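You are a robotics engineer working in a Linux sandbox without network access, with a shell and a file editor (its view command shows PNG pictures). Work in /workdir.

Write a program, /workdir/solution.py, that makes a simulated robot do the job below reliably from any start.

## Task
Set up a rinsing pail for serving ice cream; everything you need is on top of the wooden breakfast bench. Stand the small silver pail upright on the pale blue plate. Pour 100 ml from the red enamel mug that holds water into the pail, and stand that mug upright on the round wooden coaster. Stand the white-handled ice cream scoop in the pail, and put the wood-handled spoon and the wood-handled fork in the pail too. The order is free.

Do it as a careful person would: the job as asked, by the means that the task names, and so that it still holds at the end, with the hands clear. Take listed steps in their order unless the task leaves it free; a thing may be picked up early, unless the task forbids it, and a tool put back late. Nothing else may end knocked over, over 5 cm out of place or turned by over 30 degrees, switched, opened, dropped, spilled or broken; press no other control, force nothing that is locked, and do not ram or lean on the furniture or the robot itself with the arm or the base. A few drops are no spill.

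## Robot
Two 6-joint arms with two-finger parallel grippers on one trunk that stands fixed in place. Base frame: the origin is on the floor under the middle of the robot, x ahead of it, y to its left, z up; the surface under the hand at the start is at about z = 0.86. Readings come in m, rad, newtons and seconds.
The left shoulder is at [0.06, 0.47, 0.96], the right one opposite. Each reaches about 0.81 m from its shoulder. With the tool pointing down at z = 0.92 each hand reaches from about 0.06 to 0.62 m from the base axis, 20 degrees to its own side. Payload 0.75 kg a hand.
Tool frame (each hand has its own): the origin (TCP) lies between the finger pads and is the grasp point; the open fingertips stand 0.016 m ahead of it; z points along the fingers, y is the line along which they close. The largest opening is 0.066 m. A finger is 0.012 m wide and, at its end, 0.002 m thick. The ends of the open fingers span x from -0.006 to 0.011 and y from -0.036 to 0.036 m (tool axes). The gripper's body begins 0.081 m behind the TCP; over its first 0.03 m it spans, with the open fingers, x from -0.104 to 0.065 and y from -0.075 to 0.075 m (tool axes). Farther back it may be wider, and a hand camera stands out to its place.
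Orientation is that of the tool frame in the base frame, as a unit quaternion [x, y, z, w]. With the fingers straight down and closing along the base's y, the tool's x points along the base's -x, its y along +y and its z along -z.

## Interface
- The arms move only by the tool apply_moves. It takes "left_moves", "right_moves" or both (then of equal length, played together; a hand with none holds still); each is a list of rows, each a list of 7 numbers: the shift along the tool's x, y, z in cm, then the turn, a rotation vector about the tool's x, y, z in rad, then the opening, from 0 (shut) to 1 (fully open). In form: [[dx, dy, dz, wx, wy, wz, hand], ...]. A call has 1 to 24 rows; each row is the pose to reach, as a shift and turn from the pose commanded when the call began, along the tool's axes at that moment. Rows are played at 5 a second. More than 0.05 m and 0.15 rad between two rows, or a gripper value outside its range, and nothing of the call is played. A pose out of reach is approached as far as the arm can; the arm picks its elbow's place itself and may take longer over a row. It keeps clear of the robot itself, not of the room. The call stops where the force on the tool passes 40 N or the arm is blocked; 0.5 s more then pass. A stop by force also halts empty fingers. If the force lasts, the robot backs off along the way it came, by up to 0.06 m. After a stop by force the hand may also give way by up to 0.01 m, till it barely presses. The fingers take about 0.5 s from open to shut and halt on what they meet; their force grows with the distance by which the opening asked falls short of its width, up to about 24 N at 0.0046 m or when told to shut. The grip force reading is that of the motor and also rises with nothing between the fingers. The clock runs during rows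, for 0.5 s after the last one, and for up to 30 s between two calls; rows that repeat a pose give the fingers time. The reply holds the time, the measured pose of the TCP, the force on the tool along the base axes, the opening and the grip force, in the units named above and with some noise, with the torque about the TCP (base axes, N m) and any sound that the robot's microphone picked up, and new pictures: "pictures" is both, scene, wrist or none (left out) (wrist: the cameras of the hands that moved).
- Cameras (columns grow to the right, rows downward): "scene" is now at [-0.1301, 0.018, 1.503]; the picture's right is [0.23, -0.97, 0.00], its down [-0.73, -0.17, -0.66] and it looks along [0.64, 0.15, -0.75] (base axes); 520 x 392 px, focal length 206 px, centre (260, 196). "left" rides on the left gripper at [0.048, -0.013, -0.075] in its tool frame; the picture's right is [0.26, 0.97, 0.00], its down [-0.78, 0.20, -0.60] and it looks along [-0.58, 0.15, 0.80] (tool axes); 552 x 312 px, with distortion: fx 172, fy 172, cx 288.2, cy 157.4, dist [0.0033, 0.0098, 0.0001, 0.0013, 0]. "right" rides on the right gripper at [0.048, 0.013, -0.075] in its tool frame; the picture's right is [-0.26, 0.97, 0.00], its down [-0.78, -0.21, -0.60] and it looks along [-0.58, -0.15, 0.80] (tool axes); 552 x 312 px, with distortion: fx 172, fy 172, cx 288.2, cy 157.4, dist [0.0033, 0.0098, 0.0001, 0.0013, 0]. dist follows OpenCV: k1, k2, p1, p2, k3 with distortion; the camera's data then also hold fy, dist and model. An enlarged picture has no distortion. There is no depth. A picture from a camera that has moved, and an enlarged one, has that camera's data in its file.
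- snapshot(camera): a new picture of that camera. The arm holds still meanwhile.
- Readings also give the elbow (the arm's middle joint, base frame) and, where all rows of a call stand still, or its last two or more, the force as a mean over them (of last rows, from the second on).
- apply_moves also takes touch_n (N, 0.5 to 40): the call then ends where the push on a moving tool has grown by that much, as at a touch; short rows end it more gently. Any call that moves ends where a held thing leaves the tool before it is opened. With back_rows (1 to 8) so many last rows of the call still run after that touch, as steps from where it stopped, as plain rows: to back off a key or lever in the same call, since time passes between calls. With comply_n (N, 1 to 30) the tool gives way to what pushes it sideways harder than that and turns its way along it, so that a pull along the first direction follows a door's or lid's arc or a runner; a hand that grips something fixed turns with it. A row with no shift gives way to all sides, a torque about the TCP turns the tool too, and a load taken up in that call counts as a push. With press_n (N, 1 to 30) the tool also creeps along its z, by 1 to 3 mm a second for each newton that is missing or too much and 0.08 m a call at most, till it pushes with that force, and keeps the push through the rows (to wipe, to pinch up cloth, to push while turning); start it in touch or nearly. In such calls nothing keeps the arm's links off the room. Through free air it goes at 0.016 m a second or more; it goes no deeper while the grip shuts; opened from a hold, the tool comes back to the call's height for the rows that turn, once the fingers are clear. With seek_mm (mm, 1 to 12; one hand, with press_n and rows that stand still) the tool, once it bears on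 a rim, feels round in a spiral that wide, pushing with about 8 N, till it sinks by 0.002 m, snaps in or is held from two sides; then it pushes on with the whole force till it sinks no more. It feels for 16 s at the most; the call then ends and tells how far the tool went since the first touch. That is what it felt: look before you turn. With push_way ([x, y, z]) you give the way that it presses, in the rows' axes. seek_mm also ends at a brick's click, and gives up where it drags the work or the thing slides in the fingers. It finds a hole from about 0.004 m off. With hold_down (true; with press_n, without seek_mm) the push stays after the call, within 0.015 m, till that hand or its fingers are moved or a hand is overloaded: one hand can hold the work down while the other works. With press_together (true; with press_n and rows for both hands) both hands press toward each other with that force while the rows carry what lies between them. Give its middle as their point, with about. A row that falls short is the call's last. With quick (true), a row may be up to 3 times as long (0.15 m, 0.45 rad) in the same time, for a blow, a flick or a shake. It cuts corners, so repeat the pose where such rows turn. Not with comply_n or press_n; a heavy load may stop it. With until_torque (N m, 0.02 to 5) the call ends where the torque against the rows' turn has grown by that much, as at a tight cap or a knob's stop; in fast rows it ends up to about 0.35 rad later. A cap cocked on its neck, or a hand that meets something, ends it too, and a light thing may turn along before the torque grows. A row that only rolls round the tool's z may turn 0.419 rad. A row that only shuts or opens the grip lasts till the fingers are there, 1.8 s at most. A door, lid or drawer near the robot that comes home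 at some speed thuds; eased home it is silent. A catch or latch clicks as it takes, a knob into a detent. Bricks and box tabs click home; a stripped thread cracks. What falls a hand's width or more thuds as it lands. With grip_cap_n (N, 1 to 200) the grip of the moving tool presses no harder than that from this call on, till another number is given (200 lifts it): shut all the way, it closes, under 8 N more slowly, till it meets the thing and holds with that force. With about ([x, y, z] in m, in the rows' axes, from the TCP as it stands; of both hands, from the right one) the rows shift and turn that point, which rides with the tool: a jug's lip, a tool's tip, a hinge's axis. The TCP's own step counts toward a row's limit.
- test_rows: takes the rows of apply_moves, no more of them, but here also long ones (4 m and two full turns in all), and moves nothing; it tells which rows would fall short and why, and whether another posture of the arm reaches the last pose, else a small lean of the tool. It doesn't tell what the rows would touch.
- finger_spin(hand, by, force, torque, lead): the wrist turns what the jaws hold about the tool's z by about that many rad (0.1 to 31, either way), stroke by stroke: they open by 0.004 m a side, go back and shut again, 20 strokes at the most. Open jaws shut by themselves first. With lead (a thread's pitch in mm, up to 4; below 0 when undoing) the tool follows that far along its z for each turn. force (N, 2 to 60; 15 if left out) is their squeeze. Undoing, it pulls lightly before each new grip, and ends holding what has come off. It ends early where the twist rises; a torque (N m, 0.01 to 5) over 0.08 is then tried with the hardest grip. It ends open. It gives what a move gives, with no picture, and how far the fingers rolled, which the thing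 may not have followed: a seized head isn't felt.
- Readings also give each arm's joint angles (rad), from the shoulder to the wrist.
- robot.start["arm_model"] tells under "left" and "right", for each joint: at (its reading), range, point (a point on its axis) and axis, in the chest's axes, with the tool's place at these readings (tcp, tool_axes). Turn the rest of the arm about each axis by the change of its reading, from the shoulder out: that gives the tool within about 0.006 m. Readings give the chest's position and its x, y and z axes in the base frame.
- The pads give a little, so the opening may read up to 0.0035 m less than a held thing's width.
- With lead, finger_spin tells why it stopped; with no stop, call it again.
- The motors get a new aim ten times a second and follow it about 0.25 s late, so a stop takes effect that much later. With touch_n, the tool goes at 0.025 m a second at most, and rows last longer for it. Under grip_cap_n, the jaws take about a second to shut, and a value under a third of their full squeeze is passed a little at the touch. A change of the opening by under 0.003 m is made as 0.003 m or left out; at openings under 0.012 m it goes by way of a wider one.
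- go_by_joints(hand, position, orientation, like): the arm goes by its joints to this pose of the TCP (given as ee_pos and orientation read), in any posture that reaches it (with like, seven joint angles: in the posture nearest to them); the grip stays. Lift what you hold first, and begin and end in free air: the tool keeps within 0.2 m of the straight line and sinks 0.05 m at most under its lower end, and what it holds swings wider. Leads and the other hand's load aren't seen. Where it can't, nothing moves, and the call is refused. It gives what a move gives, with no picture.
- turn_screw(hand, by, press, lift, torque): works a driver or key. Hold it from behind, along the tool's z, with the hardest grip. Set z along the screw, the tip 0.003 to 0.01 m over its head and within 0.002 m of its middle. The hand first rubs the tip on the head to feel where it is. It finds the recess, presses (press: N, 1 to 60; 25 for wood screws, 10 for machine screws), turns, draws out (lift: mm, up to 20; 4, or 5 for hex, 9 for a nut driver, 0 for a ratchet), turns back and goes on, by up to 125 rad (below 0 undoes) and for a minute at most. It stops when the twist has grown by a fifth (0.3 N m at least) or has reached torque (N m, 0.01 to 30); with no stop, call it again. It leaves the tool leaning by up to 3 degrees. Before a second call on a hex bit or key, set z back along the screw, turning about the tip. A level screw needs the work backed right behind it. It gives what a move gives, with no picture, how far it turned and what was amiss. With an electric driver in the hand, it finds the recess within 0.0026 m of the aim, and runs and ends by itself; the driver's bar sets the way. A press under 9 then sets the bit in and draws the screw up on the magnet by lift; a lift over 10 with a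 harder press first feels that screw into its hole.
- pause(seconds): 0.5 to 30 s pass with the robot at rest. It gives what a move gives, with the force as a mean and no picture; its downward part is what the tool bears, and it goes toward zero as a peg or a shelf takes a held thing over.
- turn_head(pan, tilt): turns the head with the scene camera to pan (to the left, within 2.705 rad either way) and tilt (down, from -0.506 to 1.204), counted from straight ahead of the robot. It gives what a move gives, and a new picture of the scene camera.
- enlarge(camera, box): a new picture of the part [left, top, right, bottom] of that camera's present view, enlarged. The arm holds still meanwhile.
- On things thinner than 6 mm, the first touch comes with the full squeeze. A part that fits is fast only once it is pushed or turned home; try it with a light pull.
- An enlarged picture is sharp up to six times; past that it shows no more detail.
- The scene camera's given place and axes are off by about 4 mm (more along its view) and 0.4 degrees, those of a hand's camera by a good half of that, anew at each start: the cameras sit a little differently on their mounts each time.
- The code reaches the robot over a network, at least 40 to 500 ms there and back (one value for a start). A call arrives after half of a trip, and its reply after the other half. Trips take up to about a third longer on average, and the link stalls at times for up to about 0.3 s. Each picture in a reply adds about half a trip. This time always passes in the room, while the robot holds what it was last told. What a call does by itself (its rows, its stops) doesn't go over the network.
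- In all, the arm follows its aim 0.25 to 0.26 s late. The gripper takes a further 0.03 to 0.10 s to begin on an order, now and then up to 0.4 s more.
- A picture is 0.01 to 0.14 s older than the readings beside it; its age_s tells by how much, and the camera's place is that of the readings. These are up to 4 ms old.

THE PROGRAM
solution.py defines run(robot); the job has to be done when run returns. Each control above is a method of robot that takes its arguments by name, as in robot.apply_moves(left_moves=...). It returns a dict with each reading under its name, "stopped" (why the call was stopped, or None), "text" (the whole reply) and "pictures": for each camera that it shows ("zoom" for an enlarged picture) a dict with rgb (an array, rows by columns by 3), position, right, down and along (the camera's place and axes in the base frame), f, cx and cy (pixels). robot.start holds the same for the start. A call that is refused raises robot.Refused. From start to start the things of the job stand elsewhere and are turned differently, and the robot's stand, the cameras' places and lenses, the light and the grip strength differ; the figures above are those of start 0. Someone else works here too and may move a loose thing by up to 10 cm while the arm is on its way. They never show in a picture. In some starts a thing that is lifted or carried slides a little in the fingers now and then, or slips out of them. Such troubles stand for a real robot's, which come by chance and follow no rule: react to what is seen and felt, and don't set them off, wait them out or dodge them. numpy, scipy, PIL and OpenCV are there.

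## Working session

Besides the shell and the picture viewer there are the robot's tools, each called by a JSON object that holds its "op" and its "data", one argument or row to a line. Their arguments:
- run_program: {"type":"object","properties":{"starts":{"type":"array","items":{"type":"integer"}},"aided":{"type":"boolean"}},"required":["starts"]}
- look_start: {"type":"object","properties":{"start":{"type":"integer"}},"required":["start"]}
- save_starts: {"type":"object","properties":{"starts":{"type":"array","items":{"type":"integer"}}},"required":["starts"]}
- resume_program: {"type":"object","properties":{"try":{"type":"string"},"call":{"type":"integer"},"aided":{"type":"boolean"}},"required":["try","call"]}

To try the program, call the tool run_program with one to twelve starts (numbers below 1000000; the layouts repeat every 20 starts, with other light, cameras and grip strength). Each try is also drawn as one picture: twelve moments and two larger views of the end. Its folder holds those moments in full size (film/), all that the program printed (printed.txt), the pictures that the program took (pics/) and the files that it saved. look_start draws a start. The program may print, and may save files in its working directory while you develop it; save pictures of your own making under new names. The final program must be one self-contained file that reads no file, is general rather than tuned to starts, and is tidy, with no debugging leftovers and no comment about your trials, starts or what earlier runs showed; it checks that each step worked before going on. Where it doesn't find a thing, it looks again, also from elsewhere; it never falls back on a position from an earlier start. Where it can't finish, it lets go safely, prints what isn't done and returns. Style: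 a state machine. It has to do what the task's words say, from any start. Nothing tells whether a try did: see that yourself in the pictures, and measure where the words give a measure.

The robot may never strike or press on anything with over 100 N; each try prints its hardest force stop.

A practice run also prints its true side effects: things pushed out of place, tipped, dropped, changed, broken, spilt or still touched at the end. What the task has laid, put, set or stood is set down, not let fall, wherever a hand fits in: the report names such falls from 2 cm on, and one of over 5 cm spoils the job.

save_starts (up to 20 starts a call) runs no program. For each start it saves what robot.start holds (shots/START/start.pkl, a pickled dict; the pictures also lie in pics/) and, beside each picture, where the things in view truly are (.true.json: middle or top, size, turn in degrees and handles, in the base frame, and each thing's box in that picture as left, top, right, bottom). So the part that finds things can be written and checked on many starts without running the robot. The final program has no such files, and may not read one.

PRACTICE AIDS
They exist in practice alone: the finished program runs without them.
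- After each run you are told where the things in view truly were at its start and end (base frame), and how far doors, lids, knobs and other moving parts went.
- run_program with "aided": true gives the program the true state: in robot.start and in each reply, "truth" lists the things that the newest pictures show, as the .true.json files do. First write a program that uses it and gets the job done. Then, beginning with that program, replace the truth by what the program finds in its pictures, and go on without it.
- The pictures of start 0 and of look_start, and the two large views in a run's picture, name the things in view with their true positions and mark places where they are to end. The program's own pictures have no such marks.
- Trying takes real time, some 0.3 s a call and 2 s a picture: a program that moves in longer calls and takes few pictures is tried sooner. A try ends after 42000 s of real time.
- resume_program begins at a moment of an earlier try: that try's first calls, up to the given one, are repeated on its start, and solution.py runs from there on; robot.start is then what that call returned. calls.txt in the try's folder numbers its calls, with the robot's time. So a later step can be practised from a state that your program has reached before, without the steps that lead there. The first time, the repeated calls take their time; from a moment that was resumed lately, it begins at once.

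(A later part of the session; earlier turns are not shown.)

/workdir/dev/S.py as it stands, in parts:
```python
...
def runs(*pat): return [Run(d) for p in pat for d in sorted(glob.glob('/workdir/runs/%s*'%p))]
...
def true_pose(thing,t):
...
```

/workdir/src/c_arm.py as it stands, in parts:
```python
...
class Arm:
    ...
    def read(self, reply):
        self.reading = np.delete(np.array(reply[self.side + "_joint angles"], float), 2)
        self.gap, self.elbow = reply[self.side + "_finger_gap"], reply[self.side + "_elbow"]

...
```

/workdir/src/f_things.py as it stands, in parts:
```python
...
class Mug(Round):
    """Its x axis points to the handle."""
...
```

```bash
cd /workdir && cat src/f_things.py src/g_plan.py
```

```text
# ---------------------------------------------------------------- the things of the job

class Thing:
    """Something to be found. score(view, poses, slack) tells how well a batch of poses matches a picture."""

    ON_BENCH = np.array([0.001, 0.001, 0, 0, 0, 0.012])
    IN_HAND = np.array([0.001, 0.001, 0.001, 0, 0, 0])
    name, hollow, inside, enough, pose = "", False, False, 0.0, None

    @property
    def points(self):
        return self.pose.map(self.cloud)

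    def refine(self, view, pose, steps=ON_BENCH):
        """The best match near a pose, which moves in such steps along and about its axes: its score and pose."""
        def score(guesses, slack):
            return self.score(view, nudge(pose, guesses * steps), slack) - 2e-4 * (guesses ** 2).sum(1)

        best, guess = search(score, np.zeros((1, 6)), steps > 0)
        return best, nudge(pose, guess * steps)


class Round(Thing):
    """Its pose has the origin in the middle of its foot."""

    radius = foot_radius = height = 0.0

    def __init__(self):
        wall = [(self.radius_at(z), z) for z in np.linspace(0, self.height, int(self.height / 0.006) + 2)]
        face = [] if self.hollow else [(r, self.height) for r in np.arange(0.005, self.radius, 0.01)]
        self.cloud = np.concatenate([ring(r, int(1000 * r), z) for r, z in wall + face])

    @property
    def middle(self):
        return self.pose.map(UP * self.height / 2)

    @property
    def top(self):
        return self.pose.map(UP * self.height)

    def radius_at(self, z):
        return self.foot_radius + (self.radius - self.foot_radius) * z / self.height

    def rim(self, view, poses):
        rim = poses.map(ring(self.radius, 60, self.height))
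        return rim, outward(view, rim)

    def outline(self, view, poses):
        """Points down one side of the wall as it is seen, round the foot, and up the other side."""
        eye, run = poses.inverse().map([view.pose.p]), np.linspace(-1.85, 1.85, 36)
        spread = np.arccos(np.minimum(self.radius_at(eye[..., 2]) / apart(eye, 0), 0.9))
        z = self.height * np.maximum(np.abs(run) - 1, 0)[:, None]
        outline = poses.map(self.radius_at(z) * heading(bearing(eye) + spread * np.clip(run, -1, 1)) + z * UP)
        return outline, outward(view, outline)

    def match(self, view, area, ground):
        """The best match of the thing standing in an area at the height ground(point): its score and pose."""
        tops = ring_candidates(view, BENCH_Z + self.height + 0.005 * self.hollow, self.radius, area)
        poses = Pose([view.at_height(view.project(top), ground(top) + self.height) - self.height * UP for top in tops])
        likely = np.argsort(-self.score(view, poses, 0.003))[:3]
        return max((self.refine(view, poses[i]) for i in likely), key=first)

    def rim_grasps(self, sides, pitches, depth, radius):
        """Tool poses that pinch the wall from above, on these sides of the thing."""
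        side, pitch, flip = combinations(sides, pitches, (0, math.pi)).T
        slope = (self.radius - self.foot_radius) / self.height
        rim = Pose(R=rot_z(side)) @ Pose([radius, 0, self.height], rot_y(math.pi + slope) @ rot_z(flip + math.pi / 2))
        return (self.pose @ rim @ Pose(depth * UP, rot_y(pitch))).backed(FINGERTIP)


class Plate(Round):
    name, radius, foot_radius, height, enough = "plate", 0.1, 0.1, 0.013, 0.6

    def score(self, view, poses, slack):
        rim, out = self.rim(view, poses)
        inside, outside = (view.at(view.colours.grey, rim + side * out) for side in (-0.005, 0.01))
        return seen_mean(view.sees(rim), edge(view, rim, slack * out) * inside * (1 - 0.7 * outside))


class Coaster(Round):
    name, radius, foot_radius, height, enough = "coaster", 0.042, 0.046, 0.009, 0.28

    def score(self, view, poses, slack):
        """A pale wooden face within dark bark."""
        light, (rim, out) = view.colours.light, self.rim(view, poses)
        bark, beside = view.at(light, rim + slack * out), view.at(light, rim + 0.009 * out - 0.004 * UP)
        fit = ramp(bark / view.at(light, rim - slack * out), 0.9, 0.35) * ramp(bark / beside, 1.0, 0.7)
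        return seen_mean(view.sees(rim), fit * view.at(view.colours.wood, rim - 0.004 * out))


class Pail(Round):
    name, radius, foot_radius, height, enough = "pail", 0.0675, 0.054, 0.1, 0.62
    hollow, floor, opening, wall = True, 0.004, 0.036, 0.004

    def score(self, view, poses, slack):
        """The rim round a grey inside, and from the side also the outline."""
        rim, outline = (seen_mean(view.sees(curve), edge(view, curve, slack * out))
                        for curve, out in (self.rim(view, poses), self.outline(view, poses)))
        inside = poses.map(ring(0.8 * self.radius, 30, self.height))
        share = 0.3 * (apart(view.pose.p, poses.p[0]) > 3 * self.radius)
        return rim ** (1 - share) * outline ** share * ramp(seen_mean(view.sees(inside), view.at(view.colours.grey, inside)), 0, 0.6)

    def grasps(self):
        return self.rim_grasps(all_round(16), (-0.5, -0.25, 0, 0.25, 0.5), 0.028, 0.0635)


class Mug(Round):
    """Its x axis points to the handle."""

    name, radius, foot_radius, height, enough = "mug", 0.036, 0.036, 0.075, 0.55
    hollow, bore, floor, opening, wall = True, 0.034, 0.005, 0.03, 0.0035
    CLING = 0.033
    HANDLE = np.array([[0.036 + 0.034 * math.sin(a), 0, 0.04 + 0.021 * math.cos(a)] for a in np.linspace(0.2, 2.9, 16)])

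    def __init__(self):
        super().__init__()
        self.body, self.cloud = self.cloud, np.r_[self.cloud, self.HANDLE + (0.005, 0, 0)]

    def score(self, view, poses, slack):
        """The metal bead along the rim, and red enamel below it."""
        red, (bead, out) = view.colours.red, self.rim(view, poses)
        sides = [(bead + 0.0019 * side * out, (slack - 0.0006) * side * out) for side in (-1, 1)]
        fit = sum(edge(view, at, step) * (1 - view.at(red, at - step)) for at, step in sides) / 2
        wall = poses.map(ring(self.bore, 30, self.height - 0.013))
        return seen_mean(view.sees(bead), fit) * ramp(seen_mean(view.sees(wall), view.at(red, wall)), 0.1, 0.45)

    def match(self, view, area, ground):
        score, pose = super().match(view, area, ground)
        turned = pose @ Pose(R=rot_z(all_round(72)))
        handles, body = turned.map(self.HANDLE), pose.map(self.body)
        beside = view.behind((body + view.pose.p) / 2, 0.002).sees(handles)
        return score, turned[((view.at(view.colours.red, handles) - 0.5) * beside).sum(1).argmax()]

    def volume(self, depth):
        return 1e6 * math.pi * self.bore ** 2 * depth

    def water(self, view, pose):
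        """The millilitres in the mug, from the water line on its far wall, or None if that is not seen."""
        levels = np.arange(0.006, self.height - 0.009, 0.0002)
        eye = pose.inverse().map(view.pose.p)
        foot = self.bore * heading(bearing(-eye) + np.linspace(-0.9, 0.9, 41))
        lines = foot + np.multiply.outer(levels[:, None] - foot @ pose.R[2] / pose.R[2, 2], UP)
        at_rim = lines + (eye - lines) * (self.height - lines[..., 2:]) / (eye[2] - lines[..., 2:])
        shown = (view.sees(pose.map(lines)) & (apart(at_rim, 0) < self.bore - 0.003))[:-8]
        redness = view.at(view.colours.shade, pose.map(lines)) @ (0.4, -0.5, -0.5)
        step = (np.clip(redness[8:] - redness[:-8], -0.6, 0.6) * shown).sum(1) / (shown.sum(1) + 4)
        if step.max() < 0.12:
            return None
        near = np.clip(step - 0.6 * step.max(), 0, None) * (np.abs(np.arange(len(step)) - step.argmax()) < 10)
        return self.volume(np.average(levels[4:-4], weights=near) - self.floor)

    def tilt_keeping(self, millilitres):
        """The tilt at which just that much stays in the mug."""
        tilts, across = np.linspace(0.05, 1.55, 200), np.linspace(-1, 1, 201)
        depth = np.maximum(self.height - self.floor - np.outer(np.tan(tilts), self.bore * (1 + across)), 0)
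        kept = self.volume(np.average(depth, axis=1, weights=np.sqrt(1 - across ** 2)))
        return np.interp(-millilitres, -kept, tilts) + self.CLING

    def grasps(self):
        return self.rim_grasps(np.radians([-90, -70, 70, 90]), [0], 0.022, 0.0343)


class Utensil(Thing):
    """A long thing. Its pose has the origin at the handle's end and x toward the working end."""

    def __init__(self, name, sections, parts, wooden, holds, enough):
        self.name, self.wooden, self.holds, self.enough = name, wooden, holds, enough
        self.sections = np.array(sections) / 1000
        self.length, self.height = self.sections[-1, 0], 2 * self.section(0.07)[1]
        self.wall = 2 * self.section(holds[0])[0]
        self.opening = self.wall + 0.024
        self.along = np.arange(0.003, self.length - 0.002, 0.004)
        self.wide, self.thick = self.section(self.along)
        self.spine = np.outer(self.along, [1, 0, 0])
        self.part = np.searchsorted(parts, self.along)
        self.ends = np.outer([0, self.length] + [parts[0]] * wooden, [1, 0, 0])
        self.cloud = np.concatenate([np.c_[self.along, y * self.wide, z * self.thick] for y, z, _ in ring(1, 8)])

    @property
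    def middle(self):
        return self.pose.map([self.length / 2, 0, 0])

    @property
    def inside(self):
        """Whether it leans in the pail."""
        return self.pose is not None and self.pose.R[2, 0] < -0.3

    def section(self, along):
        """Half the width and half the thickness, that far from the handle's end."""
        return [np.interp(along, self.sections[:, 0], column / 2) for column in self.sections[:, 1:].T]

    def score(self, view, poses, slack):
        """Outline and colour of handle, neck and working end; the worst of these parts counts most."""
        c, (x, y, z) = view.colours, poses.R.transpose(2, 0, 1)[:, :, None]
        spine, ends = poses.map(self.spine), poses.map(self.ends)
        across = unit(np.cross(x, spine - view.pose.p))
        half = across * np.hypot(self.wide * (across * y).sum(-1), self.thick * (across * z).sum(-1))[..., None]

        def colour(points):
            return np.where(self.wooden & (self.part == 0), view.at(c.brown, points), view.at(c.pale, points))

        left, right = (edge(view, spine + side * half, slack * across)
                       * (0.4 + 0.6 * colour(spine + side * (half - slack * across))) for side in (-1, 1))
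        fit = np.sqrt(left * right) * (0.3 + 0.7 * np.maximum(colour(spine - 0.3 * half), colour(spine + 0.3 * half)))
        seen = view.sees(spine - 1.2 * half) & view.sees(spine + 1.2 * half)
        mean, weights = seen_mean(seen, fit), seen * (self.part == np.arange(3)[:, None, None])
        worst = (((fit * weights).sum(2) + mean) / (weights.sum(2) + 1)).min(0)
        return (0.6 * mean + 0.4 * worst) * (0.8 + 0.2 * np.where(view.sees(ends), edge(view, ends, slack * x), 0.6).mean(1))

    def match(self, view, area, ground):
        """The best match of the thing lying flat in an area: its score and pose."""
        c, grid, z = view.colours, Grid(*area, 0.003), BENCH_Z + self.height / 2
        pale = view.at(c.pale, grid.points(z))
        ridge = (blur(pale, 1) - blur(pale, 6)) * (pale > 0.5) * view.sees(grid.points(z))
        necks = grid.place(*np.nonzero(ridge >= min(0.2, ridge.max())), z)[::2]
        neck = self.along[self.part == 1].mean()
        rough = sum(view.at(c.brown if self.wooden and not part else c.pale, necks[:, None] + ring(along - neck, 120))
                    for along, part in zip(self.along[2::4], self.part[2::4]))
        i, j = np.unravel_index(np.argsort(-rough, axis=None)[:3000], rough.shape)

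        def lying(guess):
            return Pose(guess * LEVEL + z * UP, rot_z(guess[..., 2])) @ Pose([-neck, 0, 0])

        score, best = search(lambda guesses, slack: self.score(view, lying(guesses), slack),
                             np.c_[necks[i, :2], all_round(120)[j]], (0.001, 0.001, 0.012))
        return score, lying(best)

    def grasps(self):
        """Tool poses that pinch the handle from above, with the fingertips just over the bench."""
        hold, pitch, flip = combinations(self.holds, (-0.75, -0.5, -0.25, 0, 0.25, 0.5, 0.75), (0, math.pi)).T
        tips = np.c_[hold, 0 * hold, -0.4 * self.height + 0.006 * np.abs(np.sin(pitch))]
        return (self.pose @ Pose(tips, rot_y(math.pi + pitch) @ rot_z(flip))).backed(FINGERTIP)

    def leaning(self, pail, side, skew, out, up=0.0, roll=0.0, air=0.0):
        """Poses in the pail: the handle over a side of the rim, the tip that far out and skew rad from opposite."""
        tips = np.stack(np.broadcast_arrays(-out * np.cos(side + skew), -out * np.sin(side + skew), pail.floor + up), -1)
        down = unit(tips - pail.radius * heading(side) - (pail.height + 0.7 * self.height + air) * UP)
        turn = rot_z(bearing(down)) @ rot_y(-np.arcsin(down[..., 2])) @ rot_x(roll)
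        return Pose(pail.pose.p + tips, turn) @ Pose([-self.length, 0, 0])

    def match_inside(self, view, pail):
        """The best match of the thing in the pail, leaning about the way it last did: its score and pose."""
        lean = bearing(-self.pose.R[:, 0])

        def score(guesses, slack):
            poses = self.leaning(pail, *guesses.T)
            broadside = np.linalg.norm(np.cross(poses.R[..., 0], unit(pail.top - view.pose.p)), axis=-1)
            doubt = (guesses - (lean, 0, 0.047, 0)) ** 2 @ (0.1, 0.01, 400, 100)
            return self.score(view, poses, slack) * ramp(broadside, 0, 0.6) - doubt

        guesses = combinations(lean + np.linspace(-1.2, 1.2, 49), np.linspace(-1.4, 1.4, 15), [0.047], (0, 0.02))
        best, guess = search(score, guesses, (0.015, 0.04, 0.001, 0.002))
        return best, self.leaning(pail, *guess)


def make_utensils():
    handle = [(0, 14, 8), (79, 14, 8), (81, 9, 2)]
    scoop = [(0, 12, 12), (7, 21, 21), (30, 24, 24), (70, 25, 25), (115, 14, 14), (143, 15, 15),
             (148, 32, 20), (157, 44, 28), (166, 48, 30), (175, 44, 28), (184, 32, 20), (190, 8, 6)]
    bowl = [(128, 9, 2), (132, 24, 4), (139, 36, 6), (148, 41, 8), (158, 36, 6), (165, 24, 4), (169, 6, 2)]
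    tines = [(129, 9, 2), (131, 23, 2), (190, 23, 2)]
    return [Utensil("scoop", scoop, (0.08, 0.142), wooden=False, holds=(0.035, 0.05), enough=0.38),
            Utensil("fork", handle + tines, (0.08, 0.13), wooden=True, holds=(0.022, 0.04), enough=0.6),
            Utensil("spoon", handle + bowl, (0.08, 0.128), wooden=True, holds=(0.018, 0.03), enough=0.57)]


# ---------------------------------------------------------------- planning

class Space:
    """What is in the way of a hand and its load."""

    def __init__(self, things, back):
        self.tree = cKDTree(np.concatenate([thing.points for thing in things] + [np.zeros((1, 3))]))
        self.back = back

    def clearance(self, points):
        """How near points come to a thing of the job, up to 4 cm."""
        return np.minimum(self.tree.query(points, distance_upper_bound=0.04)[0], 0.04).min(-1)

    def intrusion(self, points):
        """How deep points reach among the other things, which stand behind those of the job."""
        return np.clip(np.minimum(points[..., 0] - self.back, BENCH_Z + 0.11 - points[..., 2]), 0, None).max(-1)

    def cost(self, points, least=0.003):
        clearance = self.clearance(points)
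        return np.where(clearance < least, np.inf, 0.008 / (clearance + 1e-6)) + 30 * self.intrusion(points)


def strain(arm, *poses):
    """The cost of taking poses one after the other: high near the arm's limits, endless beyond them."""
    joints = np.array([arm.chain.inverse(pose) for pose in poses])
    room = np.min([arm.chain.room(q) for q in joints], 0)
    smooth = np.abs(np.diff(joints, axis=0)).max((0, -1)) < 0.9
    return np.where((room > 0.06) & smooth, 0.15 / np.clip(room, 0.06, 0.5), np.inf)


def turning(arm, start, end, limit):
    most = np.abs(arm.chain.inverse(end) - arm.chain.inverse(start)).max(-1)
    return np.where(most < limit, 0.15 * most, np.inf)


def cheapest(rough, extra):
    """The least of rough[i] + extra(i) and its index; extra is never negative, and asked for only where needed."""
    best = np.inf, None
    for i in np.argsort(rough)[:200]:
        if rough[i] >= best[0]:
            break
        best = min(best, (rough[i] + extra(i), i), key=first)
    return best


class Errand:
    """Standing a vessel on its goal: which arm does it, how it holds the thing, and where it lets go."""

    HOVER, RISE, SLANT = 0.065, 0.024, 0.0

    def __init__(self, thing, goal, world):
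        self.thing, self.goal, self.world = thing, goal, world
        self.arm, self.hold, self.cost = None, None, np.inf
        self.held, self.setbacks = False, 0
        self.hand = hand_cloud(thing.opening)
        self.limit = 2.7 if thing.hollow else np.inf

    @property
    def grasp(self):
        return self.thing.pose @ self.hold.inverse()

    def hover(self, tool):
        return tool.backed(self.HOVER) if self.thing.hollow else tool.shifted(self.HOVER * UP)

    def entry(self, places):
        """From where, counted from a place, the thing is lowered to it."""
        return self.RISE * UP - self.SLANT * LEVEL * places.R[..., 0]

    def candidates(self):
        """Poses in which the thing may be left, and their own costs."""
        return Pose(self.goal.top, rot_z(all_round(24))), 0.0

    def obstacles(self):
        return self.world.space(self.thing, self.goal)

    def places(self):
        """The candidates that nothing blocks, and their costs."""
        poses, costs = self.candidates()
        sweep = [poses.shifted(share * self.entry(poses)).map(self.thing.cloud[::3])
                 for share in np.arange(0, 1, 0.015 / self.RISE)]
        costs = costs + 2 * self.obstacles().cost(np.concatenate(sweep, 1))
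        return poses[np.isfinite(costs)], costs[np.isfinite(costs)]

    def best_release(self, arm, hold, start, places, costs, space):
        tools = places @ hold.inverse()
        costs = (costs + strain(arm, tools.shifted(self.entry(places)), tools, tools.backed(0.05))
                 + turning(arm, start, tools, self.limit))
        cost, i = cheapest(costs, lambda j: space.cost(tools[j].map(self.hand), 0.006))
        return cost, None if i is None else tools[i]

    def release(self):
        """The tool's pose for letting go of the thing as it is held now; after setbacks, another than the best."""
        places, costs = self.places()
        costs = costs + self.setbacks * np.random.random(len(costs))
        tool = len(costs) and self.best_release(self.arm, self.hold, self.arm.pose, places, costs,
                                                self.world.space(self.thing))[1]
        if not tool:
            raise Setback("there is no way to set the %s down" % self.thing.name)
        return tool

    def plan(self, arms, whim):
        """Chooses arm and hold, the more at random the greater whim is."""
        thing, space, places = self.thing, self.world.space(self.thing), self.places()
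        grasps = thing.grasps()
        holds = grasps.inverse() @ thing.pose
        near = space.cost(np.concatenate([pose.map(self.hand) for pose in (grasps, self.hover(grasps))], 1))
        costs = np.concatenate([near + strain(arm, self.hover(grasps), grasps, grasps.shifted(0.04 * UP)) for arm in arms])
        choices = list(itertools.product(arms, range(len(near))))

        def rest(k):
            arm, i = choices[k]
            return self.best_release(arm, holds[i], grasps[i], *places, space)[0]

        self.cost, k = cheapest(costs + whim * np.random.random(len(costs)), rest) if len(places[1]) else (np.inf, None)
        if k is not None:
            self.arm, self.hold = choices[k][0], holds[choices[k][1]]
        return self


class Insertion(Errand):
    """Leaning a utensil in the pail nearly as it will rest. Skewed alike, all three reach the floor past each other."""

    RISE, SLANT = 0.125, 0.06
    SIDES, SKEW = {"scoop": 1.0, "fork": 5.2, "spoon": 4.3}, 0.9

    def candidates(self):
        thing, pail = self.thing, self.goal
        side, skew, up, roll = combinations(all_round(24), np.linspace(-0.9, 0.9, 7), (0, 0.012, 0.024), all_round(8)).T
        poses = thing.leaning(pail, side, skew, 0.046 - 0.35 * thing.wide.max() + 0.15 * up, 0.008 + up, roll, 0.012)
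        end_on = ramp(poses.R[..., 0] @ unit(pail.top - self.world.eye), 0.8, 0.95)
        off_seat = ramp(np.hypot(apart(heading(side), heading(self.SIDES[thing.name])), skew - self.SKEW), 0.1, 0.8)
        return poses, off_seat + 30 * up + 0.5 * end_on + 0.2 * np.sin(roll) ** 2

    def obstacles(self):
        return self.world.space(self.thing, self.goal, self.world.plate)


class Relay(Errand):
    """Setting a thing down on the bench between the arms, for the arm on the goal's side to take it on."""

    RISE = 0.03

    def candidates(self):
        thing, world = self.thing, self.world
        x, y, yaw = combinations(np.linspace(world.front, world.back - 0.06, 8), np.linspace(-0.06, 0.1, 7), all_round(12)).T
        poses = Pose(np.c_[x, y, 0 * x + BENCH_Z], rot_z(yaw))
        costs = 8 * apart(poses.p, np.array([0.06, math.copysign(0.47, self.goal.top[1]), 0]))
        if not thing.hollow:
            poses = poses @ Pose([-thing.holds[0], 0, thing.height / 2])
        return poses, np.where(poses.map(thing.cloud[::3])[..., 0].min(1) > world.front - 0.02, costs - costs.min(), np.inf)

    def obstacles(self):
        return self.world.space(self.thing)


class Pour:
    """Tilting the held mug over the pail, about the lip that lies opposite the fingers."""

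    TILTS = np.linspace(0, 1.58, 12)
    SETBACK, HEIGHT = 0.014, 0.038

    def __init__(self, errand, pail):
        self.errand, self.mug, self.pail = errand, errand.thing, pail
        arm, sides = errand.arm, all_round(24)
        tools = [self.tool(np.full(len(sides), tilt), sides) for tilt in self.TILTS]
        costs = strain(arm, *tools) + turning(arm, arm.pose, tools[0], errand.limit)
        if not np.isfinite(costs.min()):
            raise Setback("no way to tilt the mug over the pail")
        self.side = sides[costs.argmin()]

    def tool(self, tilt, side):
        hand, height = self.errand.hold.inverse(), np.interp(tilt, (0.0, 0.6), (0.065, self.HEIGHT))
        middle = Pose(self.pail.top - self.SETBACK * heading(side) + np.multiply.outer(height, UP), rot_z(side) @ rot_y(tilt))
        return middle @ Pose(-UP * self.mug.height / 2, rot_z(math.pi - bearing(hand.p))) @ hand

    def run(self, brim, last):
        """Tilts until the water is at the brim, then briskly on so that it does not dribble, and back."""
        arm = self.errand.arm
        for start, end, turn in ((0, brim, 0.3), (brim, last, 0.35), (last, 0, 0.4)):
            arm.follow(lambda t: arm.solve(self.tool(start + t * (end - start), self.side)), turn=turn)
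            if end == last:
                arm.wait(2)
```

```bash
cd /workdir && cat dev/S.py dev/chk.py dev/trace.py exp/aid.py exp/common.py dev/mk.sh dev/pl1.py dev/L.py
```

```text
import sys; sys.path.insert(0,'/workdir/dev')
from L import *
import time
for _f in sorted(glob.glob('/workdir/src/*.py')): exec(compile(open(_f).read(),_f,'exec'))
NAMES={'pail':'ice pail','plate':'dessert plate','mug':'enamel camping mug','coaster':'birch coaster','scoop':'ice cream scoop','spoon':'wood-handled spoon','fork':'wood-handled fork'}
class Run:
    def __init__(s,d):
        s.d=d=rundir(d); s.log,s.notes=load(d); s.name=os.path.basename(d)
        e=[n[2] for n in s.notes if n[1]=='errors']; s.err=e[-1] if e else np.zeros(42)
        s.nt=4
        if len(s.err)==30: s.err=np.r_[s.err[:18],[0]*6,s.err[18:],[0]*6]; s.nt=5
        lay=int(d.split('start')[1].split('_')[0])%20
        T={o['name']:o for o in json.load(open('/workdir/shots/%d/pics/000_scene.true.json'%lay))['things']}
        s.T={k:T[v] for k,v in NAMES.items()}
    def idx(s,tag): return [n[0] for n in s.notes if n[1]==tag]
    def reading(s,i,side):
        while side+'_ee_pos' not in s.log[i][2]: i-=1
        return np.delete(np.array(s.log[i][2][side+'_joint angles']),2)
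    def tcp(s,i,side):
        return Chain(side,s.err[Eyes.PART[side]][12:]).forward(s.reading(i,side)+s.err[Eyes.PART[side]][:6])
    def view(s,i):
        v=View(pic(s.d,s.log,i)); cam=s.log[i][1].get('camera','scene')
        if cam=='scene': v.pose=nudge(v.given,s.err[:6])
        else:
            own=s.err[Eyes.PART[cam]]; q=s.reading(i,cam); ch=Chain(cam)
            v.pose=nudge(s.tcp(i,cam)@ch.forward(q).inverse()@v.given,own[6:12])
        return v
    def survey(s,k=0):
        if s.idx('mosaic'): return stitch([s.view(j) for j in s.idx('mosaic')])
        i=s.idx('survey')[k]; return stitch([s.view(j) for j in range(i-s.nt+1,i+1)])
    def truth(s,i):
        T={o['name']:o for o in s.log[i][2].get('truth',[])}; return {k:T[v] for k,v in NAMES.items() if v in T}
def runs(*pat): return [Run(d) for p in pat for d in sorted(glob.glob('/workdir/runs/%s*'%p))]
def circ(c,r,n=48):
    a=np.linspace(0,2*np.pi,n,endpoint=False); return np.asarray(c)+r*np.c_[np.cos(a),np.sin(a),0*a]
def dots(img,pix,col=(0,255,0),k=1):
    for u,v in (np.asarray(pix).reshape(-1,2)+0.5)*k-0.5:
        if 0<=u<img.shape[1]-1 and 0<=v<img.shape[0]-1: cv2.circle(img,(int(round(u*8)),int(round(v*8))),7,col,-1,cv2.LINE_AA,3)
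    return img
class Replay:
    class Refused(Exception): pass
    class Over(BaseException): pass
    def __init__(s,r): s.run=r; s.i=0; s.start=s.reply(0)
    def reply(s,i):
        d=dict(s.run.log[i][2])
        if 'refused' in d: raise s.Refused(d['refused'])
        d['pictures']={c:pic(s.run.d,s.run.log,i,c) for c in d['pictures']}; return d
    def note(s,*a): pass
    def __getattr__(s,n):
        def g(**k):
            s.i+=1
            if s.i>=len(s.run.log) or s.run.log[s.i][0]!=n: raise s.Over('call %d: %s'%(s.i,n))
            return s.reply(s.i)
        return g
def wrap(a): return (a+math.pi)%(2*math.pi)-math.pi
def _states(s,name=None): return [(n[0],n[2],n[3]) for n in s.notes if n[1]=='state' and name in(None,n[2])]
def _state_at(s,i): return [x for x in s.states() if x[0]<i][-1]
def _pics(s): return [i for i,e in enumerate(s.log) if e[2]['pictures'] and i>0]
Run.states=_states; Run.state_at=_state_at; Run.pics=_pics
def labelled(r,i):
    im=r.view(i).rgb.copy(); st=r.state_at(i); cv2.putText(im,'%d %s %s'%(i,st[1],st[2]['thing']),(25,20),0,0.55,(0,255,0),1,cv2.LINE_AA); return im
def _surveys(s):
    I=[i for i in s.pics() if s.log[i][0]=='enlarge' and abs(s.log[i][2]['pictures']['zoom']['f']-760)<8]
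    return [I[k:k+4] for k in range(0,len(I),4)]
def _sv(s,k): return stitch([s.view(j) for j in s.surveys()[k]])
Run.surveys=_surveys; Run.sv=_sv
def crop(v,p,h=90,k=2):
    u,w=v.project(p).astype(int); im=cv2.copyMakeBorder(v.rgb,h,h,h,h,0)[max(w,0):max(w,0)+2*h,max(u,0):max(u,0)+2*h]
    return cv2.resize(im,None,fx=k,fy=k,interpolation=cv2.INTER_CUBIC)
def _truth_at(s,i):
    T=dict(s.T)
    for j in range(i+1): T.update(s.truth(j))
    return T
Run.truth_at=_truth_at
def true_pose(thing,t):
    c=np.array(t['centre'],float)
    if isinstance(thing,Utensil):
        if t.get('handles'):
            d=unit(c-np.array(t['handles'][0]))
        else: d=heading(np.radians(t['yaw']+90))
        return Pose(c,rot_z(bearing(d))@rot_y(-np.arcsin(d[2])))@Pose([-thing.length/2,0,0])
    R=rot_z(np.radians(t['yaw']))
    if thing.name=='mug': c=c-0.0195*R[:,0]
    return Pose([c[0],c[1],t['foot_top_z'][0]],R)
def all_things(): return [Plate(),Coaster(),Pail(),Mug()]+make_utensils()
def _arm(s,i,side):
    while side+'_ee_pos' not in s.log[i][2]: i-=1
    a=Arm.__new__(Arm); a.side=side; e=s.err[Eyes.PART[side]]; a.offsets=e[:6]; a.chain=Chain(side,e[12:]); a.nominal=Chain(side); a.read(s.log[i][2]); return a
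def _mview(s,i):
    v=s.view(i)
    for side in('left','right'): v=s.arm(i,side).blocking(v)
    return v
Run.arm=_arm; Run.mview=_mview
def _kind(s,i):
    p=list(s.log[i][2]['pictures'].values())[0]; return s.log[i][1].get('camera'),int(round(p['f'],-1))
Run.kind=_kind
def shade(v):
    im=v.rgb.copy(); m=v.sight<8; im[m]=im[m]*0.6+np.array([0,0,100]); return im
def draw(im,v,t,p,col=(0,255,0)):
    if isinstance(t,Utensil):
        sp=p.map(t.spine); ac=unit(np.cross(p.R[:,0],sp-v.pose.p)); half=ac*np.hypot(t.wide*(ac@p.R[:,1]),t.thick*(ac@p.R[:,2]))[:,None]; pts=np.r_[sp+half,sp-half]
    else: pts=t.rim(v,p[None])[0][0]
    s=v.sees(pts); dots(im,v.project(pts[s]),col); dots(im,v.project(pts[~s]),(255,0,255)); return im
def text(im,t): cv2.putText(im,t,(8,18),0,0.55,(255,255,0),1,cv2.LINE_AA); return im
# usage: chk.py RUNS : summary of each try and a sheet with the last view of pail and mug
exec(open('/workdir/dev/S.py').read())
ims=[]
for r in runs(*sys.argv[1:]):
    S=r.states(); last=S[-1][2]
    g=[n[3] and round(n[3]) for n in r.notes if n[1]=='result' and n[2]=='gauge']; mv=sum(bool(n[3]) for n in r.notes if n[1]=='result' and n[2]=='has_moved')
    F=max(np.linalg.norm(e[2].get(s+'_force',0)) for e in r.log for s in('left','right'))
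    tilt=max([np.degrees(np.arccos((r.tcp(i,'left')@Pose(*r.state_at(i)[2]['hold'])).R[2,2])) for i,e in enumerate(r.log) if e[0]=='pause' and e[1]['seconds']==2]+[0])
    print(r.name,'fill %.0f tilt %.1f gauge'%(last['filling'] or 0,tilt),g,'goalmoves',mv,'F%.0f'%F,' '.join('%s%s:%s%.1f'%(s[2]['thing'][:3],'R'*(s[2]['kind']=='Relay'),s[2]['arm'][0],s[2]['cost']) for s in r.states('approach')))
    v=r.sv(len(r.surveys())-1); P=last['poses']
    im=np.hstack([crop(v,P['mug'][0]+.03*UP,125,1.5)[:,80:-80],crop(v,P['pail'][0]+.07*UP,125,1.5)[:,15:-15]]); ims.append(text(np.ascontiguousarray(im),r.name))
sheet(ims,3)
# usage: trace.py RUNPAT [from to] : prints calls and changes of the true poses
exec(open('/workdir/dev/S.py').read())
a,b=(int(sys.argv[2]),int(sys.argv[3])) if len(sys.argv)>2 else (1,10**6)
for r in runs(sys.argv[1]):
    last={}
    for i,(n,k,d) in enumerate(r.log):
        ch=[]
        for name,t in r.truth(i).items():
            key=(t['centre'],t['yaw'],t['tilt'],t['foot_top_z'][0])
            if last.get(name)!=key: ch.append('%s %s y%d t%d f%.3f'%((name,)+key)); last[name]=key
        if a<=i<=b and (ch or len(sys.argv)>2):
            st=r.state_at(i); side=st[2]['arm'] or 'left'
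            print(i,'%.1f'%d.get('time_s',0),n[:8],st[1],r.tcp(i,side).p.round(3),d.get(side+'_finger_gap',''),d.get(side+'_force',''),(d.get('stopped') or '')[:70],'|',' ; '.join(ch))
def main(robot):
    job=Job(robot)
    def hook(name):
        f=getattr(job,name)
        def g(*a,**k):
            e=job.errand
            robot.note('state',name,dict(errors=job.eyes.errors.copy(),poses={t.name:(t.pose.p,t.pose.R) for t in job.world.things if t.pose},thing=e and e.thing.name,arm=e and e.arm and e.arm.side,hold=e and e.hold and (e.hold.p,e.hold.R),kind=type(e).__name__,cost=e and e.cost,filling=job.filling,missing=[t.name for t in job.missing]))
            out=f(*a,**k)
            if name in('gauge','has_moved'): robot.note('result',name,out)
            return out
        g.__name__=name
        setattr(job,name,g)
    for n,f in list(vars(Job).items()):
        if callable(f) and n not in('run','__init__','open_steps','pour_is_due'): hook(n)
    try: job.run()
    finally: robot.note('errors',job.eyes.errors.copy())
import pickle, time, traceback
class Rec:
    def __init__(s, robot):
        s.r=robot; s.start=robot.start; s.Refused=robot.Refused; s.log=[('start',{},s.strip(robot.start))]; s.notes=[]
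    def strip(s,r):
        d={k:v for k,v in r.items() if k!='pictures'}
        d['pictures']={c:{a:b for a,b in p.items() if a!='rgb'} for c,p in r.get('pictures',{}).items()}
        return d
    def __getattr__(s,n):
        f=getattr(s.r,n)
        def g(**k):
            try: r=f(**k)
            except s.Refused as e:
                s.log.append((n,k,{'refused':str(e),'pictures':{}})); raise
            s.log.append((n,k,s.strip(r))); return r
        return g
    def note(s,*a): s.notes.append((len(s.log)-1,)+a)
def run(robot):
    np.set_printoptions(precision=4,suppress=True,linewidth=200)
    rec=Rec(robot)
    try: main(rec)
    except Exception: print(traceback.format_exc())
    finally: pickle.dump((rec.log,rec.notes),open('log.pkl','wb'))
#!/bin/bash
# usage: mk.sh files...  -> solution.py
cd /workdir; cat "$@" > solution.py; python3 -m py_compile solution.py
# offline planning over all layouts
exec(open('/workdir/dev/S.py').read())
class FA:
    def __init__(s,side): s.side=side; s.chain=Chain(side)
ARMS=[FA('left'),FA('right')]
def world_of(k):
    T={o['name']:o for o in json.load(open('/workdir/shots/%d/pics/000_scene.true.json'%k))['things']}
    w=World(); w.eye=np.array([-.13,.018,1.5])
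    for t in w.things: t.pose=true_pose(t,T[NAMES[t.name]])
    w.note_extent(); return w
def finish(e):
    e.arm.pose=e.grasp; return e.release()@e.hold
def stance(w,t,p):
    tip=p.map([t.length,0,0])-w.pail.pose.p; s=np.linspace(0,.1,101); pts=p.map(np.outer(s,[1,0,0]))-w.pail.pose.p
    side=bearing(pts[np.abs(apart(pts,0)-.0675).argmin()]); return side,wrap(bearing(-tip)-side),apart(tip,0)
def utensils(w,out,limit=4.6):
    tot=[]
    for t in w.utensils:
        e=Insertion(t,w.pail,w).plan(ARMS,0); pre=''; c0=e.cost
        if e.cost>limit and t.wooden:
            r=Relay(t,w.pail,w).plan(ARMS,0); pre='(%.1f) R%.1f '%(e.cost,r.cost)
            if r.cost<99: t.pose=finish(r); e=Insertion(t,w.pail,w).plan(ARMS,0)
        tot.append((min(c0,5),min(e.cost,6)))
        if e.cost>99: out.append(t.name+pre+' NONE'); continue
        p=finish(e); side,skew,o=stance(w,t,p)
        cl=e.obstacles().clearance(np.concatenate([p.shifted(x*e.entry(p)).map(t.cloud) for x in np.linspace(0,1,25)]))
        hc=w.space(t).clearance((p@e.hold.inverse()).map(e.hand))
        out.append('%s %s%s %.1f s%d k%.1f r%d c%d h%d'%(t.name[:3],pre,e.arm.side[0],e.cost,np.degrees(side)%360,skew,np.degrees(np.arctan2(p.R[2,1],p.R[2,2])),1000*cl,1000*hc))
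        t.pose=t.leaning(w.pail,side,skew,0.047)
    return tot
if __name__=='__main__' and len(sys.argv)>1:
  for k in range(int(sys.argv[1]),int(sys.argv[2])):
    t0=time.time(); w=world_of(k); out=[]
    for t,g in((w.pail,w.plate),(w.mug,w.coaster)):
        e=Errand(t,g,w).plan(ARMS,0); out.append('%s %.1f'%(e.arm.side[0],e.cost)); t.pose=finish(e)
    utensils(w,out)
    print(k,' | '.join(out),'%.0fs'%(time.time()-t0),flush=True)
import pickle,glob,cv2,numpy as np,os,json
def rundir(n):
    return sorted(glob.glob('/workdir/runs/%03d_*'%n))[0] if isinstance(n,int) else n
def load(n):
    log,notes=pickle.load(open(rundir(n)+'/log.pkl','rb'))
    nums=sorted({int(os.path.basename(f).split('_')[0]) for f in glob.glob(rundir(n)+'/pics/*.png')})
    have=[e for e in log if e[2]['pictures']]
    for e,k in zip(have[::-1],nums[::-1]): e[2]['picno']=k
    return log,notes
def pic(n,log,i,cam=None):
    ps=log[i][2]['pictures']; cam=cam or list(ps)[0]
    p=dict(ps[cam]); p['rgb']=cv2.imread('%s/pics/%03d_%s.png'%(rundir(n),log[i][2]['picno'],cam))[:,:,::-1].copy(); return p
def sheet(ims,cols,path='/tmp/a.png',scale=1):
    ims=[i['rgb'] if isinstance(i,dict) else i for i in ims]
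    ims=[cv2.resize(i,None,fx=scale,fy=scale,interpolation=cv2.INTER_AREA if scale<1 else cv2.INTER_CUBIC) if scale!=1 else i for i in ims]
    ims=[np.dstack([i]*3) if i.ndim==2 else i for i in ims]
    h=max(i.shape[0] for i in ims); w=max(i.shape[1] for i in ims); rows=(len(ims)+cols-1)//cols
    o=np.zeros((rows*h,cols*w,3),np.uint8)
    for k,i in enumerate(ims): o[k//cols*h:k//cols*h+i.shape[0],k%cols*w:k%cols*w+i.shape[1]]=i
    cv2.imwrite(path,o[:,:,::-1])
np.set_printoptions(precision=4,suppress=True,linewidth=200)
if os.path.exists('/tmp/a.png'): os.remove('/tmp/a.png')
```

```bash
cd /workdir && ls runs/019_start0 && python3 dev/chk.py 019
```

```text
calls.txt
film
film.png
log.pkl
pics
printed.txt
solution.py
019_start0 fill 139 tilt 70.2 gauge [51] goalmoves 0 F31 pai:l1.5 mug:l1.5 sco:l2.3 for:r3.8 spo:r3.7
019_start4 fill 140 tilt 70.3 gauge [50] goalmoves 0 F28 pai:l1.5 mug:l1.5 sco:l2.3 for:r3.4 for:r3.4 spo:l3.3
019_start8 fill 146 tilt 76.0 gauge [83, 53] goalmoves 0 F34 pai:l1.5 mug:l1.5 sco:l2.5 for:r3.8 spoR:r1.8 spoR:r2.0 spo:l3.6
```

View /tmp/a.png

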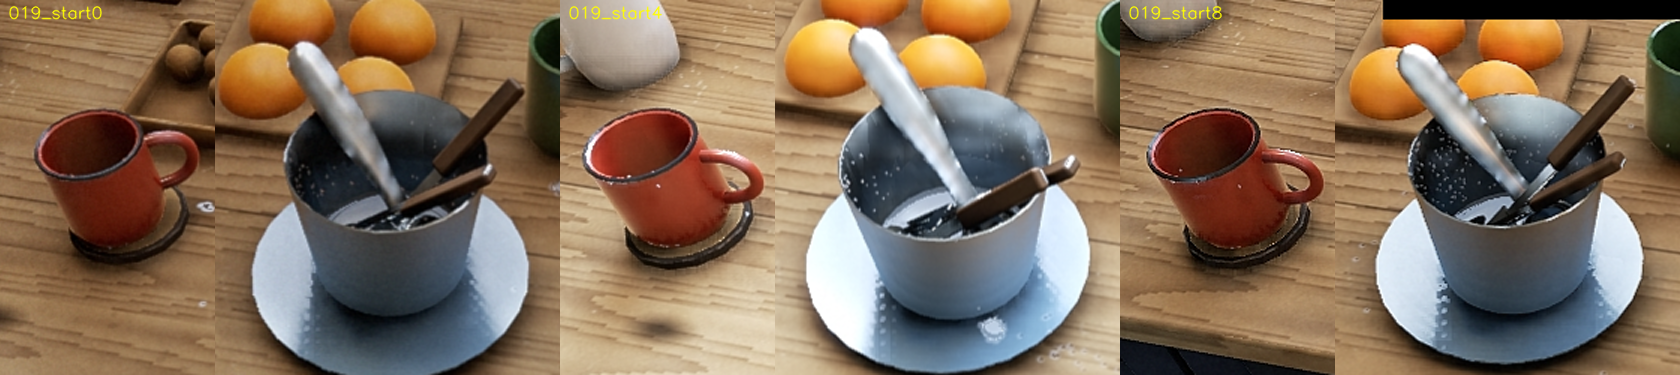

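```bash
cd /workdir && cat > /tmp/t1.py <<'E'
exec(open('/workdir/dev/S.py').read())
for r in runs('019','018','017'):
    T=r.truth_at(len(r.log)-1)
    m=true_pose(Mug(),T['mug']); 
    print(r.name,'mug-coaster',(m.p-np.array(T['coaster']['centre'])).round(4),T['mug']['yaw'],T['mug']['tilt'],'pail-plate',(np.array(T['pail']['centre'])-T['plate']['centre']).round(4), T['coaster']['size'])
E
python3 /tmp/t1.py; python3 dev/trace.py 019_start8 75 140 | cut -c1-200
```

```text
019_start0 mug-coaster [-0.0043  0.0052  0.005 ] -51.0 0 pail-plate [0.009 0.002 0.057] [0.092, 0.092, 0.009]
019_start4 mug-coaster [-0.      0.0028  0.005 ] -75.0 0 pail-plate [-0.002 -0.006  0.057] [0.092, 0.092, 0.009]
019_start8 mug-coaster [-0.      0.0018  0.005 ] -75.0 0 pail-plate [ 0.    -0.005  0.057] [0.092, 0.092, 0.009]
018_start3 mug-coaster [ 0.0037 -0.0009  0.005 ] 120.0 0 pail-plate [-0.005  0.001  0.057] [0.092, 0.092, 0.009]
018_start4 mug-coaster [-0.      0.0058  0.005 ] -75.0 0 pail-plate [ 0.001 -0.005  0.057] [0.092, 0.092, 0.009]
018_start5 mug-coaster [0.0047 0.0024 0.005 ] -164.0 0 pail-plate [0.007 0.002 0.057] [0.092, 0.092, 0.009]
018_start6 mug-coaster [-0.0052  0.0018  0.005 ] -135.0 0 pail-plate [0.006 0.001 0.057] [0.092, 0.092, 0.009]
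018_start7 mug-coaster [-0.003   0.0064  0.005 ] -52.0 0 pail-plate [0.005 0.001 0.057] [0.092, 0.092, 0.009]
018_start8 mug-coaster [ 0.0037 -0.0009  0.005 ] 120.0 0 pail-plate [-0.003 -0.004  0.057] [0.092, 0.092, 0.009]
018_start9 mug-coaster [-0.001  -0.0038  0.005 ] 105.0 0 pail-plate [-0.001 -0.004  0.057] [0.092, 0.092, 0.009]
017_start0 mug-coaster [-0.002   0.0045  0.005 ] -48.0 0 pail-plate [0.016 0.002 0.057] [0.092, 0.092, 0.009]
017_start1 mug-coaster [ 0.0005 -0.0019  0.005 ] -119.0 0 pail-plate [0.006 0.004 0.057] [0.092, 0.092, 0.009]
017_start2 mug-coaster [0.002  0.0005 0.005 ] 136.0 0 pail-plate [-0.003 -0.006  0.057] [0.092, 0.092, 0.009]
75 133.0 apply_mo let_go [0.364 0.214 1.   ] 0.0355 [0.5, 0.4, -9.5]  | 
76 137.7 apply_mo travel [0.39  0.558 1.128] 0.0355 [-0.3, -0.2, -9.6]  | 
77 142.3 apply_mo travel [0.149 0.737 1.198] 0.0355 [0.2, 0.4, -10.7]  | 
78 143.2 go_by_jo travel [0.123 0.744 1.197] 0.0355 [1.0, 3.9, 8.5]  | 
79 0.0 enlarge inspect [0.123 0.744 1.197]    | 
80 0.0 enlarge inspect [0.123 0.744 1.197]    | 
81 0.0 enlarge inspect [0.123 0.744 1.197]    | 
82 0.0 enlarge inspect [0.123 0.744 1.197]    | 
83 0.0 enlarge measure [0.123 0.744 1.197]    | 
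84 150.1 apply_mo travel [0.36  0.658 1.101] 0.0296 [0.9, 0.8, 7.5]  | 
85 154.1 apply_mo travel [0.443 0.379 0.994] 0.0296 [2.5, -0.1, 7.9]  | 
86 155.2 pause travel [0.443 0.378 0.994] 0.0296 [0.8, -0.2, 5.7]  | 
87 0.0 snapshot travel [0.443 0.378 0.994]    | 
88 156.5 pause confirm [0.443 0.378 0.994] 0.0296 [1.4, 0.5, 5.7]  | 
89 0.0 snapshot confirm [0.443 0.378 0.994]    | 
90 158.2 apply_mo confirm [0.444 0.378 0.968] 0.0296 [2.0, -0.8, 6.9]  | 
91 159.3 pause confirm [0.444 0.378 0.968] 0.0296 [2.5, -1.8, 6.7]  | 
92 0.0 snapshot confirm [0.444 0.378 0.968]    | 
93 161.5 apply_mo confirm [0.444 0.379 0.93 ] 0.0296 [2.4, 1.2, 5.9]  | 
94 162.7 apply_mo take [0.444 0.378 0.929] 0.0125 [3.5, -2.8, 6.1]  | 
95 163.9 apply_mo take [0.444 0.378 0.929] 0.0035 [3.2, -0.1, 5.6]  | mug [0.481, 0.399, 0.898] y91 t0 f0.860
96 165.5 apply_mo take [0.444 0.377 0.955] 0.0035 [0.2, -0.2, -12.7]  | mug [0.481, 0.397, 0.923] y91 t1 f0.885
97 168.4 apply_mo bear [0.443 0.376 1.07 ] 0.0035 [-8.1, 2.7, -13.1]  | mug [0.481, 0.396, 1.039] y91 t1 f1.000
98 172.8 apply_mo bear [0.424 0.147 1.069] 0.0035 [-20.4, 19.5, -16.4]  | mug [0.421, 0.187, 1.038] y166 t0 f1.001
99 174.0 apply_mo bear [0.425 0.146 1.07 ] 0.0035 [10.6, -10.1, 7.3]  | mug [0.421, 0.186, 1.038] y166 t0 f1.001
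100 0.0 enlarge has_moved [0.425 0.146 1.07 ]    | mug [0.421, 0.186, 1.038] y166 t0 f1.000
101 177.5 apply_mo has_moved [0.432 0.174 1.056] 0.0035 [20.8, -10.9, 2.8]  | mug [0.421, 0.189, 1.011] y166 t37 f0.959
102 180.2 apply_mo has_moved [0.438 0.197 1.053] 0.0031 [1.9, -1.6, 2.4]  | mug [0.421, 0.19, 1.01] y165 t68 f0.962
103 182.7 pause has_moved [0.438 0.197 1.054] 0.0031 [1.4, -1.7, 4.2]  | 
104 186.8 apply_mo has_moved [0.425 0.148 1.071] 0.0031 [-19.9, 21.3, -15.1]  | mug [0.421, 0.187, 1.039] y166 t0 f1.001
105 188.4 pause gauge [0.425 0.147 1.071] 0.0031 [-20.0, 19.7, -15.9]  | mug [0.421, 0.187, 1.04] y166 t0 f1.002
106 189.5 pause gauge [0.425 0.147 1.071] 0.0031 [-20.1, 19.8, -15.7]  | 
107 0.0 snapshot gauge [0.425 0.147 1.071]    | 
108 193.9 apply_mo gauge [0.435 0.186 1.059] 0.0031 [2.5, -1.3, 3.2]  | mug [0.421, 0.19, 1.013] y166 t51 f0.961
109 196.3 apply_mo gauge [0.439 0.202 1.052] 0.0031 [1.3, -1.9, 3.6]  | mug [0.42, 0.189, 1.011] y165 t76 f0.966
110 199.0 pause gauge [0.439 0.203 1.051] 0.0031 [0.2, -2.1, 4.1]  | mug [0.42, 0.189, 1.01] y165 t76 f0.965
111 203.3 apply_mo gauge [0.425 0.147 1.069] 0.0031 [-19.5, 19.0, -14.9]  | mug [0.421, 0.186, 1.039] y166 t0 f1.001
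112 205.1 pause gauge [0.425 0.147 1.069] 0.0031 [-19.8, 19.3, -14.9]  | mug [0.421, 0.187, 1.039] y166 t0 f1.001
113 206.2 pause gauge [0.425 0.147 1.069] 0.0031 [-20.4, 19.8, -15.5]  | 
114 0.0 snapshot gauge [0.425 0.147 1.069]    | 
115 207.6 apply_mo bear [0.425 0.147 1.071] 0.0031 [-20.5, 20.3, -14.9]  | mug [0.422, 0.186, 1.039] y166 t0 f1.002
116 211.4 apply_mo bear [0.436 0.362 1.074] 0.0031 [18.4, -7.2, 6.7]  | mug [0.404, 0.375, 1.041] y-132 t1 f1.003
117 215.2 apply_mo bear [0.423 0.581 1.071] 0.0031 [-15.3, -3.9, -12.3]  | mug [0.399, 0.557, 1.04] y-75 t0 f1.002
118 218.2 apply_mo bear [0.425 0.584 0.963] 0.0031 [3.0, 0.6, 6.0]  | mug [0.399, 0.56, 0.932] y-75 t0 f0.894
119 0.0 enlarge has_moved [0.425 0.584 0.963]    | 
120 219.8 apply_mo set_down [0.425 0.581 0.952] 0.0031 [2.3, 0.9, 4.8]  | mug [0.4, 0.558, 0.921] y-75 t1 f0.883
121 221.0 apply_mo set_down [0.425 0.582 0.95 ] 0.0031 [2.3, 1.7, 5.1]  | mug [0.4, 0.558, 0.919] y-74 t1 f0.881
122 222.2 apply_mo set_down [0.425 0.582 0.947] 0.0031 [-1.6, -0.9, 1.4]  | mug [0.4, 0.558, 0.915] y-74 t1 f0.877
123 223.4 apply_mo set_down [0.425 0.582 0.945] 0.0031 [2.1, 1.7, 5.4]  | mug [0.4, 0.558, 0.913] y-75 t1 f0.875
124 224.6 apply_mo set_down [0.425 0.582 0.941] 0.0031 [-1.9, -0.7, 1.8]  | mug [0.4, 0.558, 0.909] y-74 t1 f0.871
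125 225.8 apply_mo set_down [0.425 0.583 0.939] 0.0031 [0.9, 0.8, 5.3]  | mug [0.4, 0.559, 0.907] y-75 t1 f0.870
126 227.0 apply_mo set_down [0.426 0.582 0.937] 0.0031 [2.5, 1.6, 9.5]  | mug [0.401, 0.558, 0.907] y-75 t0 f0.869 ; coaster [0.396, 0.575, 0.865] y106 t0 f0.860
127 228.4 apply_mo set_down [0.426 0.582 0.937] 0.0031 [3.2, 2.0, 14.8]  | coaster [0.396, 0.575, 0.864] y107 t0 f0.860
128 229.2 apply_mo set_down [0.426 0.582 0.937] 0.0031 [-3.9, -0.5, 7.8]  | 
129 230.4 apply_mo let_go [0.426 0.581 0.936] 0.0121 [-0.6, 1.4, 4.1]  | mug [0.401, 0.558, 0.906] y-75 t0 f0.869
130 231.5 apply_mo let_go [0.426 0.581 0.936] 0.03 [-2.9, 0.0, 1.9]  | 
131 233.7 apply_mo let_go [0.425 0.581 0.986] 0.03 [-1.3, 0.0, -9.3]  | 
132 237.5 apply_mo travel [0.149 0.737 1.197] 0.03 [1.3, 0.5, -9.8]  | 
133 238.4 go_by_jo travel [0.123 0.744 1.198] 0.03 [2.0, 2.7, 9.1]  | 
134 0.0 enlarge inspect [0.123 0.744 1.198]    | 
135 0.0 enlarge inspect [0.123 0.744 1.198]    | 
136 0.0 enlarge inspect [0.123 0.744 1.198]    | 
137 0.0 enlarge inspect [0.123 0.744 1.198]    | 
138 247.7 apply_mo travel [0.36  0.352 0.944] 0.0484 [2.1, -0.4, 7.6]  | 
139 248.7 pause travel [0.359 0.352 0.944] 0.0484 [1.6, 0.2, 5.9]  | 
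140 0.0 snapshot travel [0.359 0.352 0.944]    | 
```

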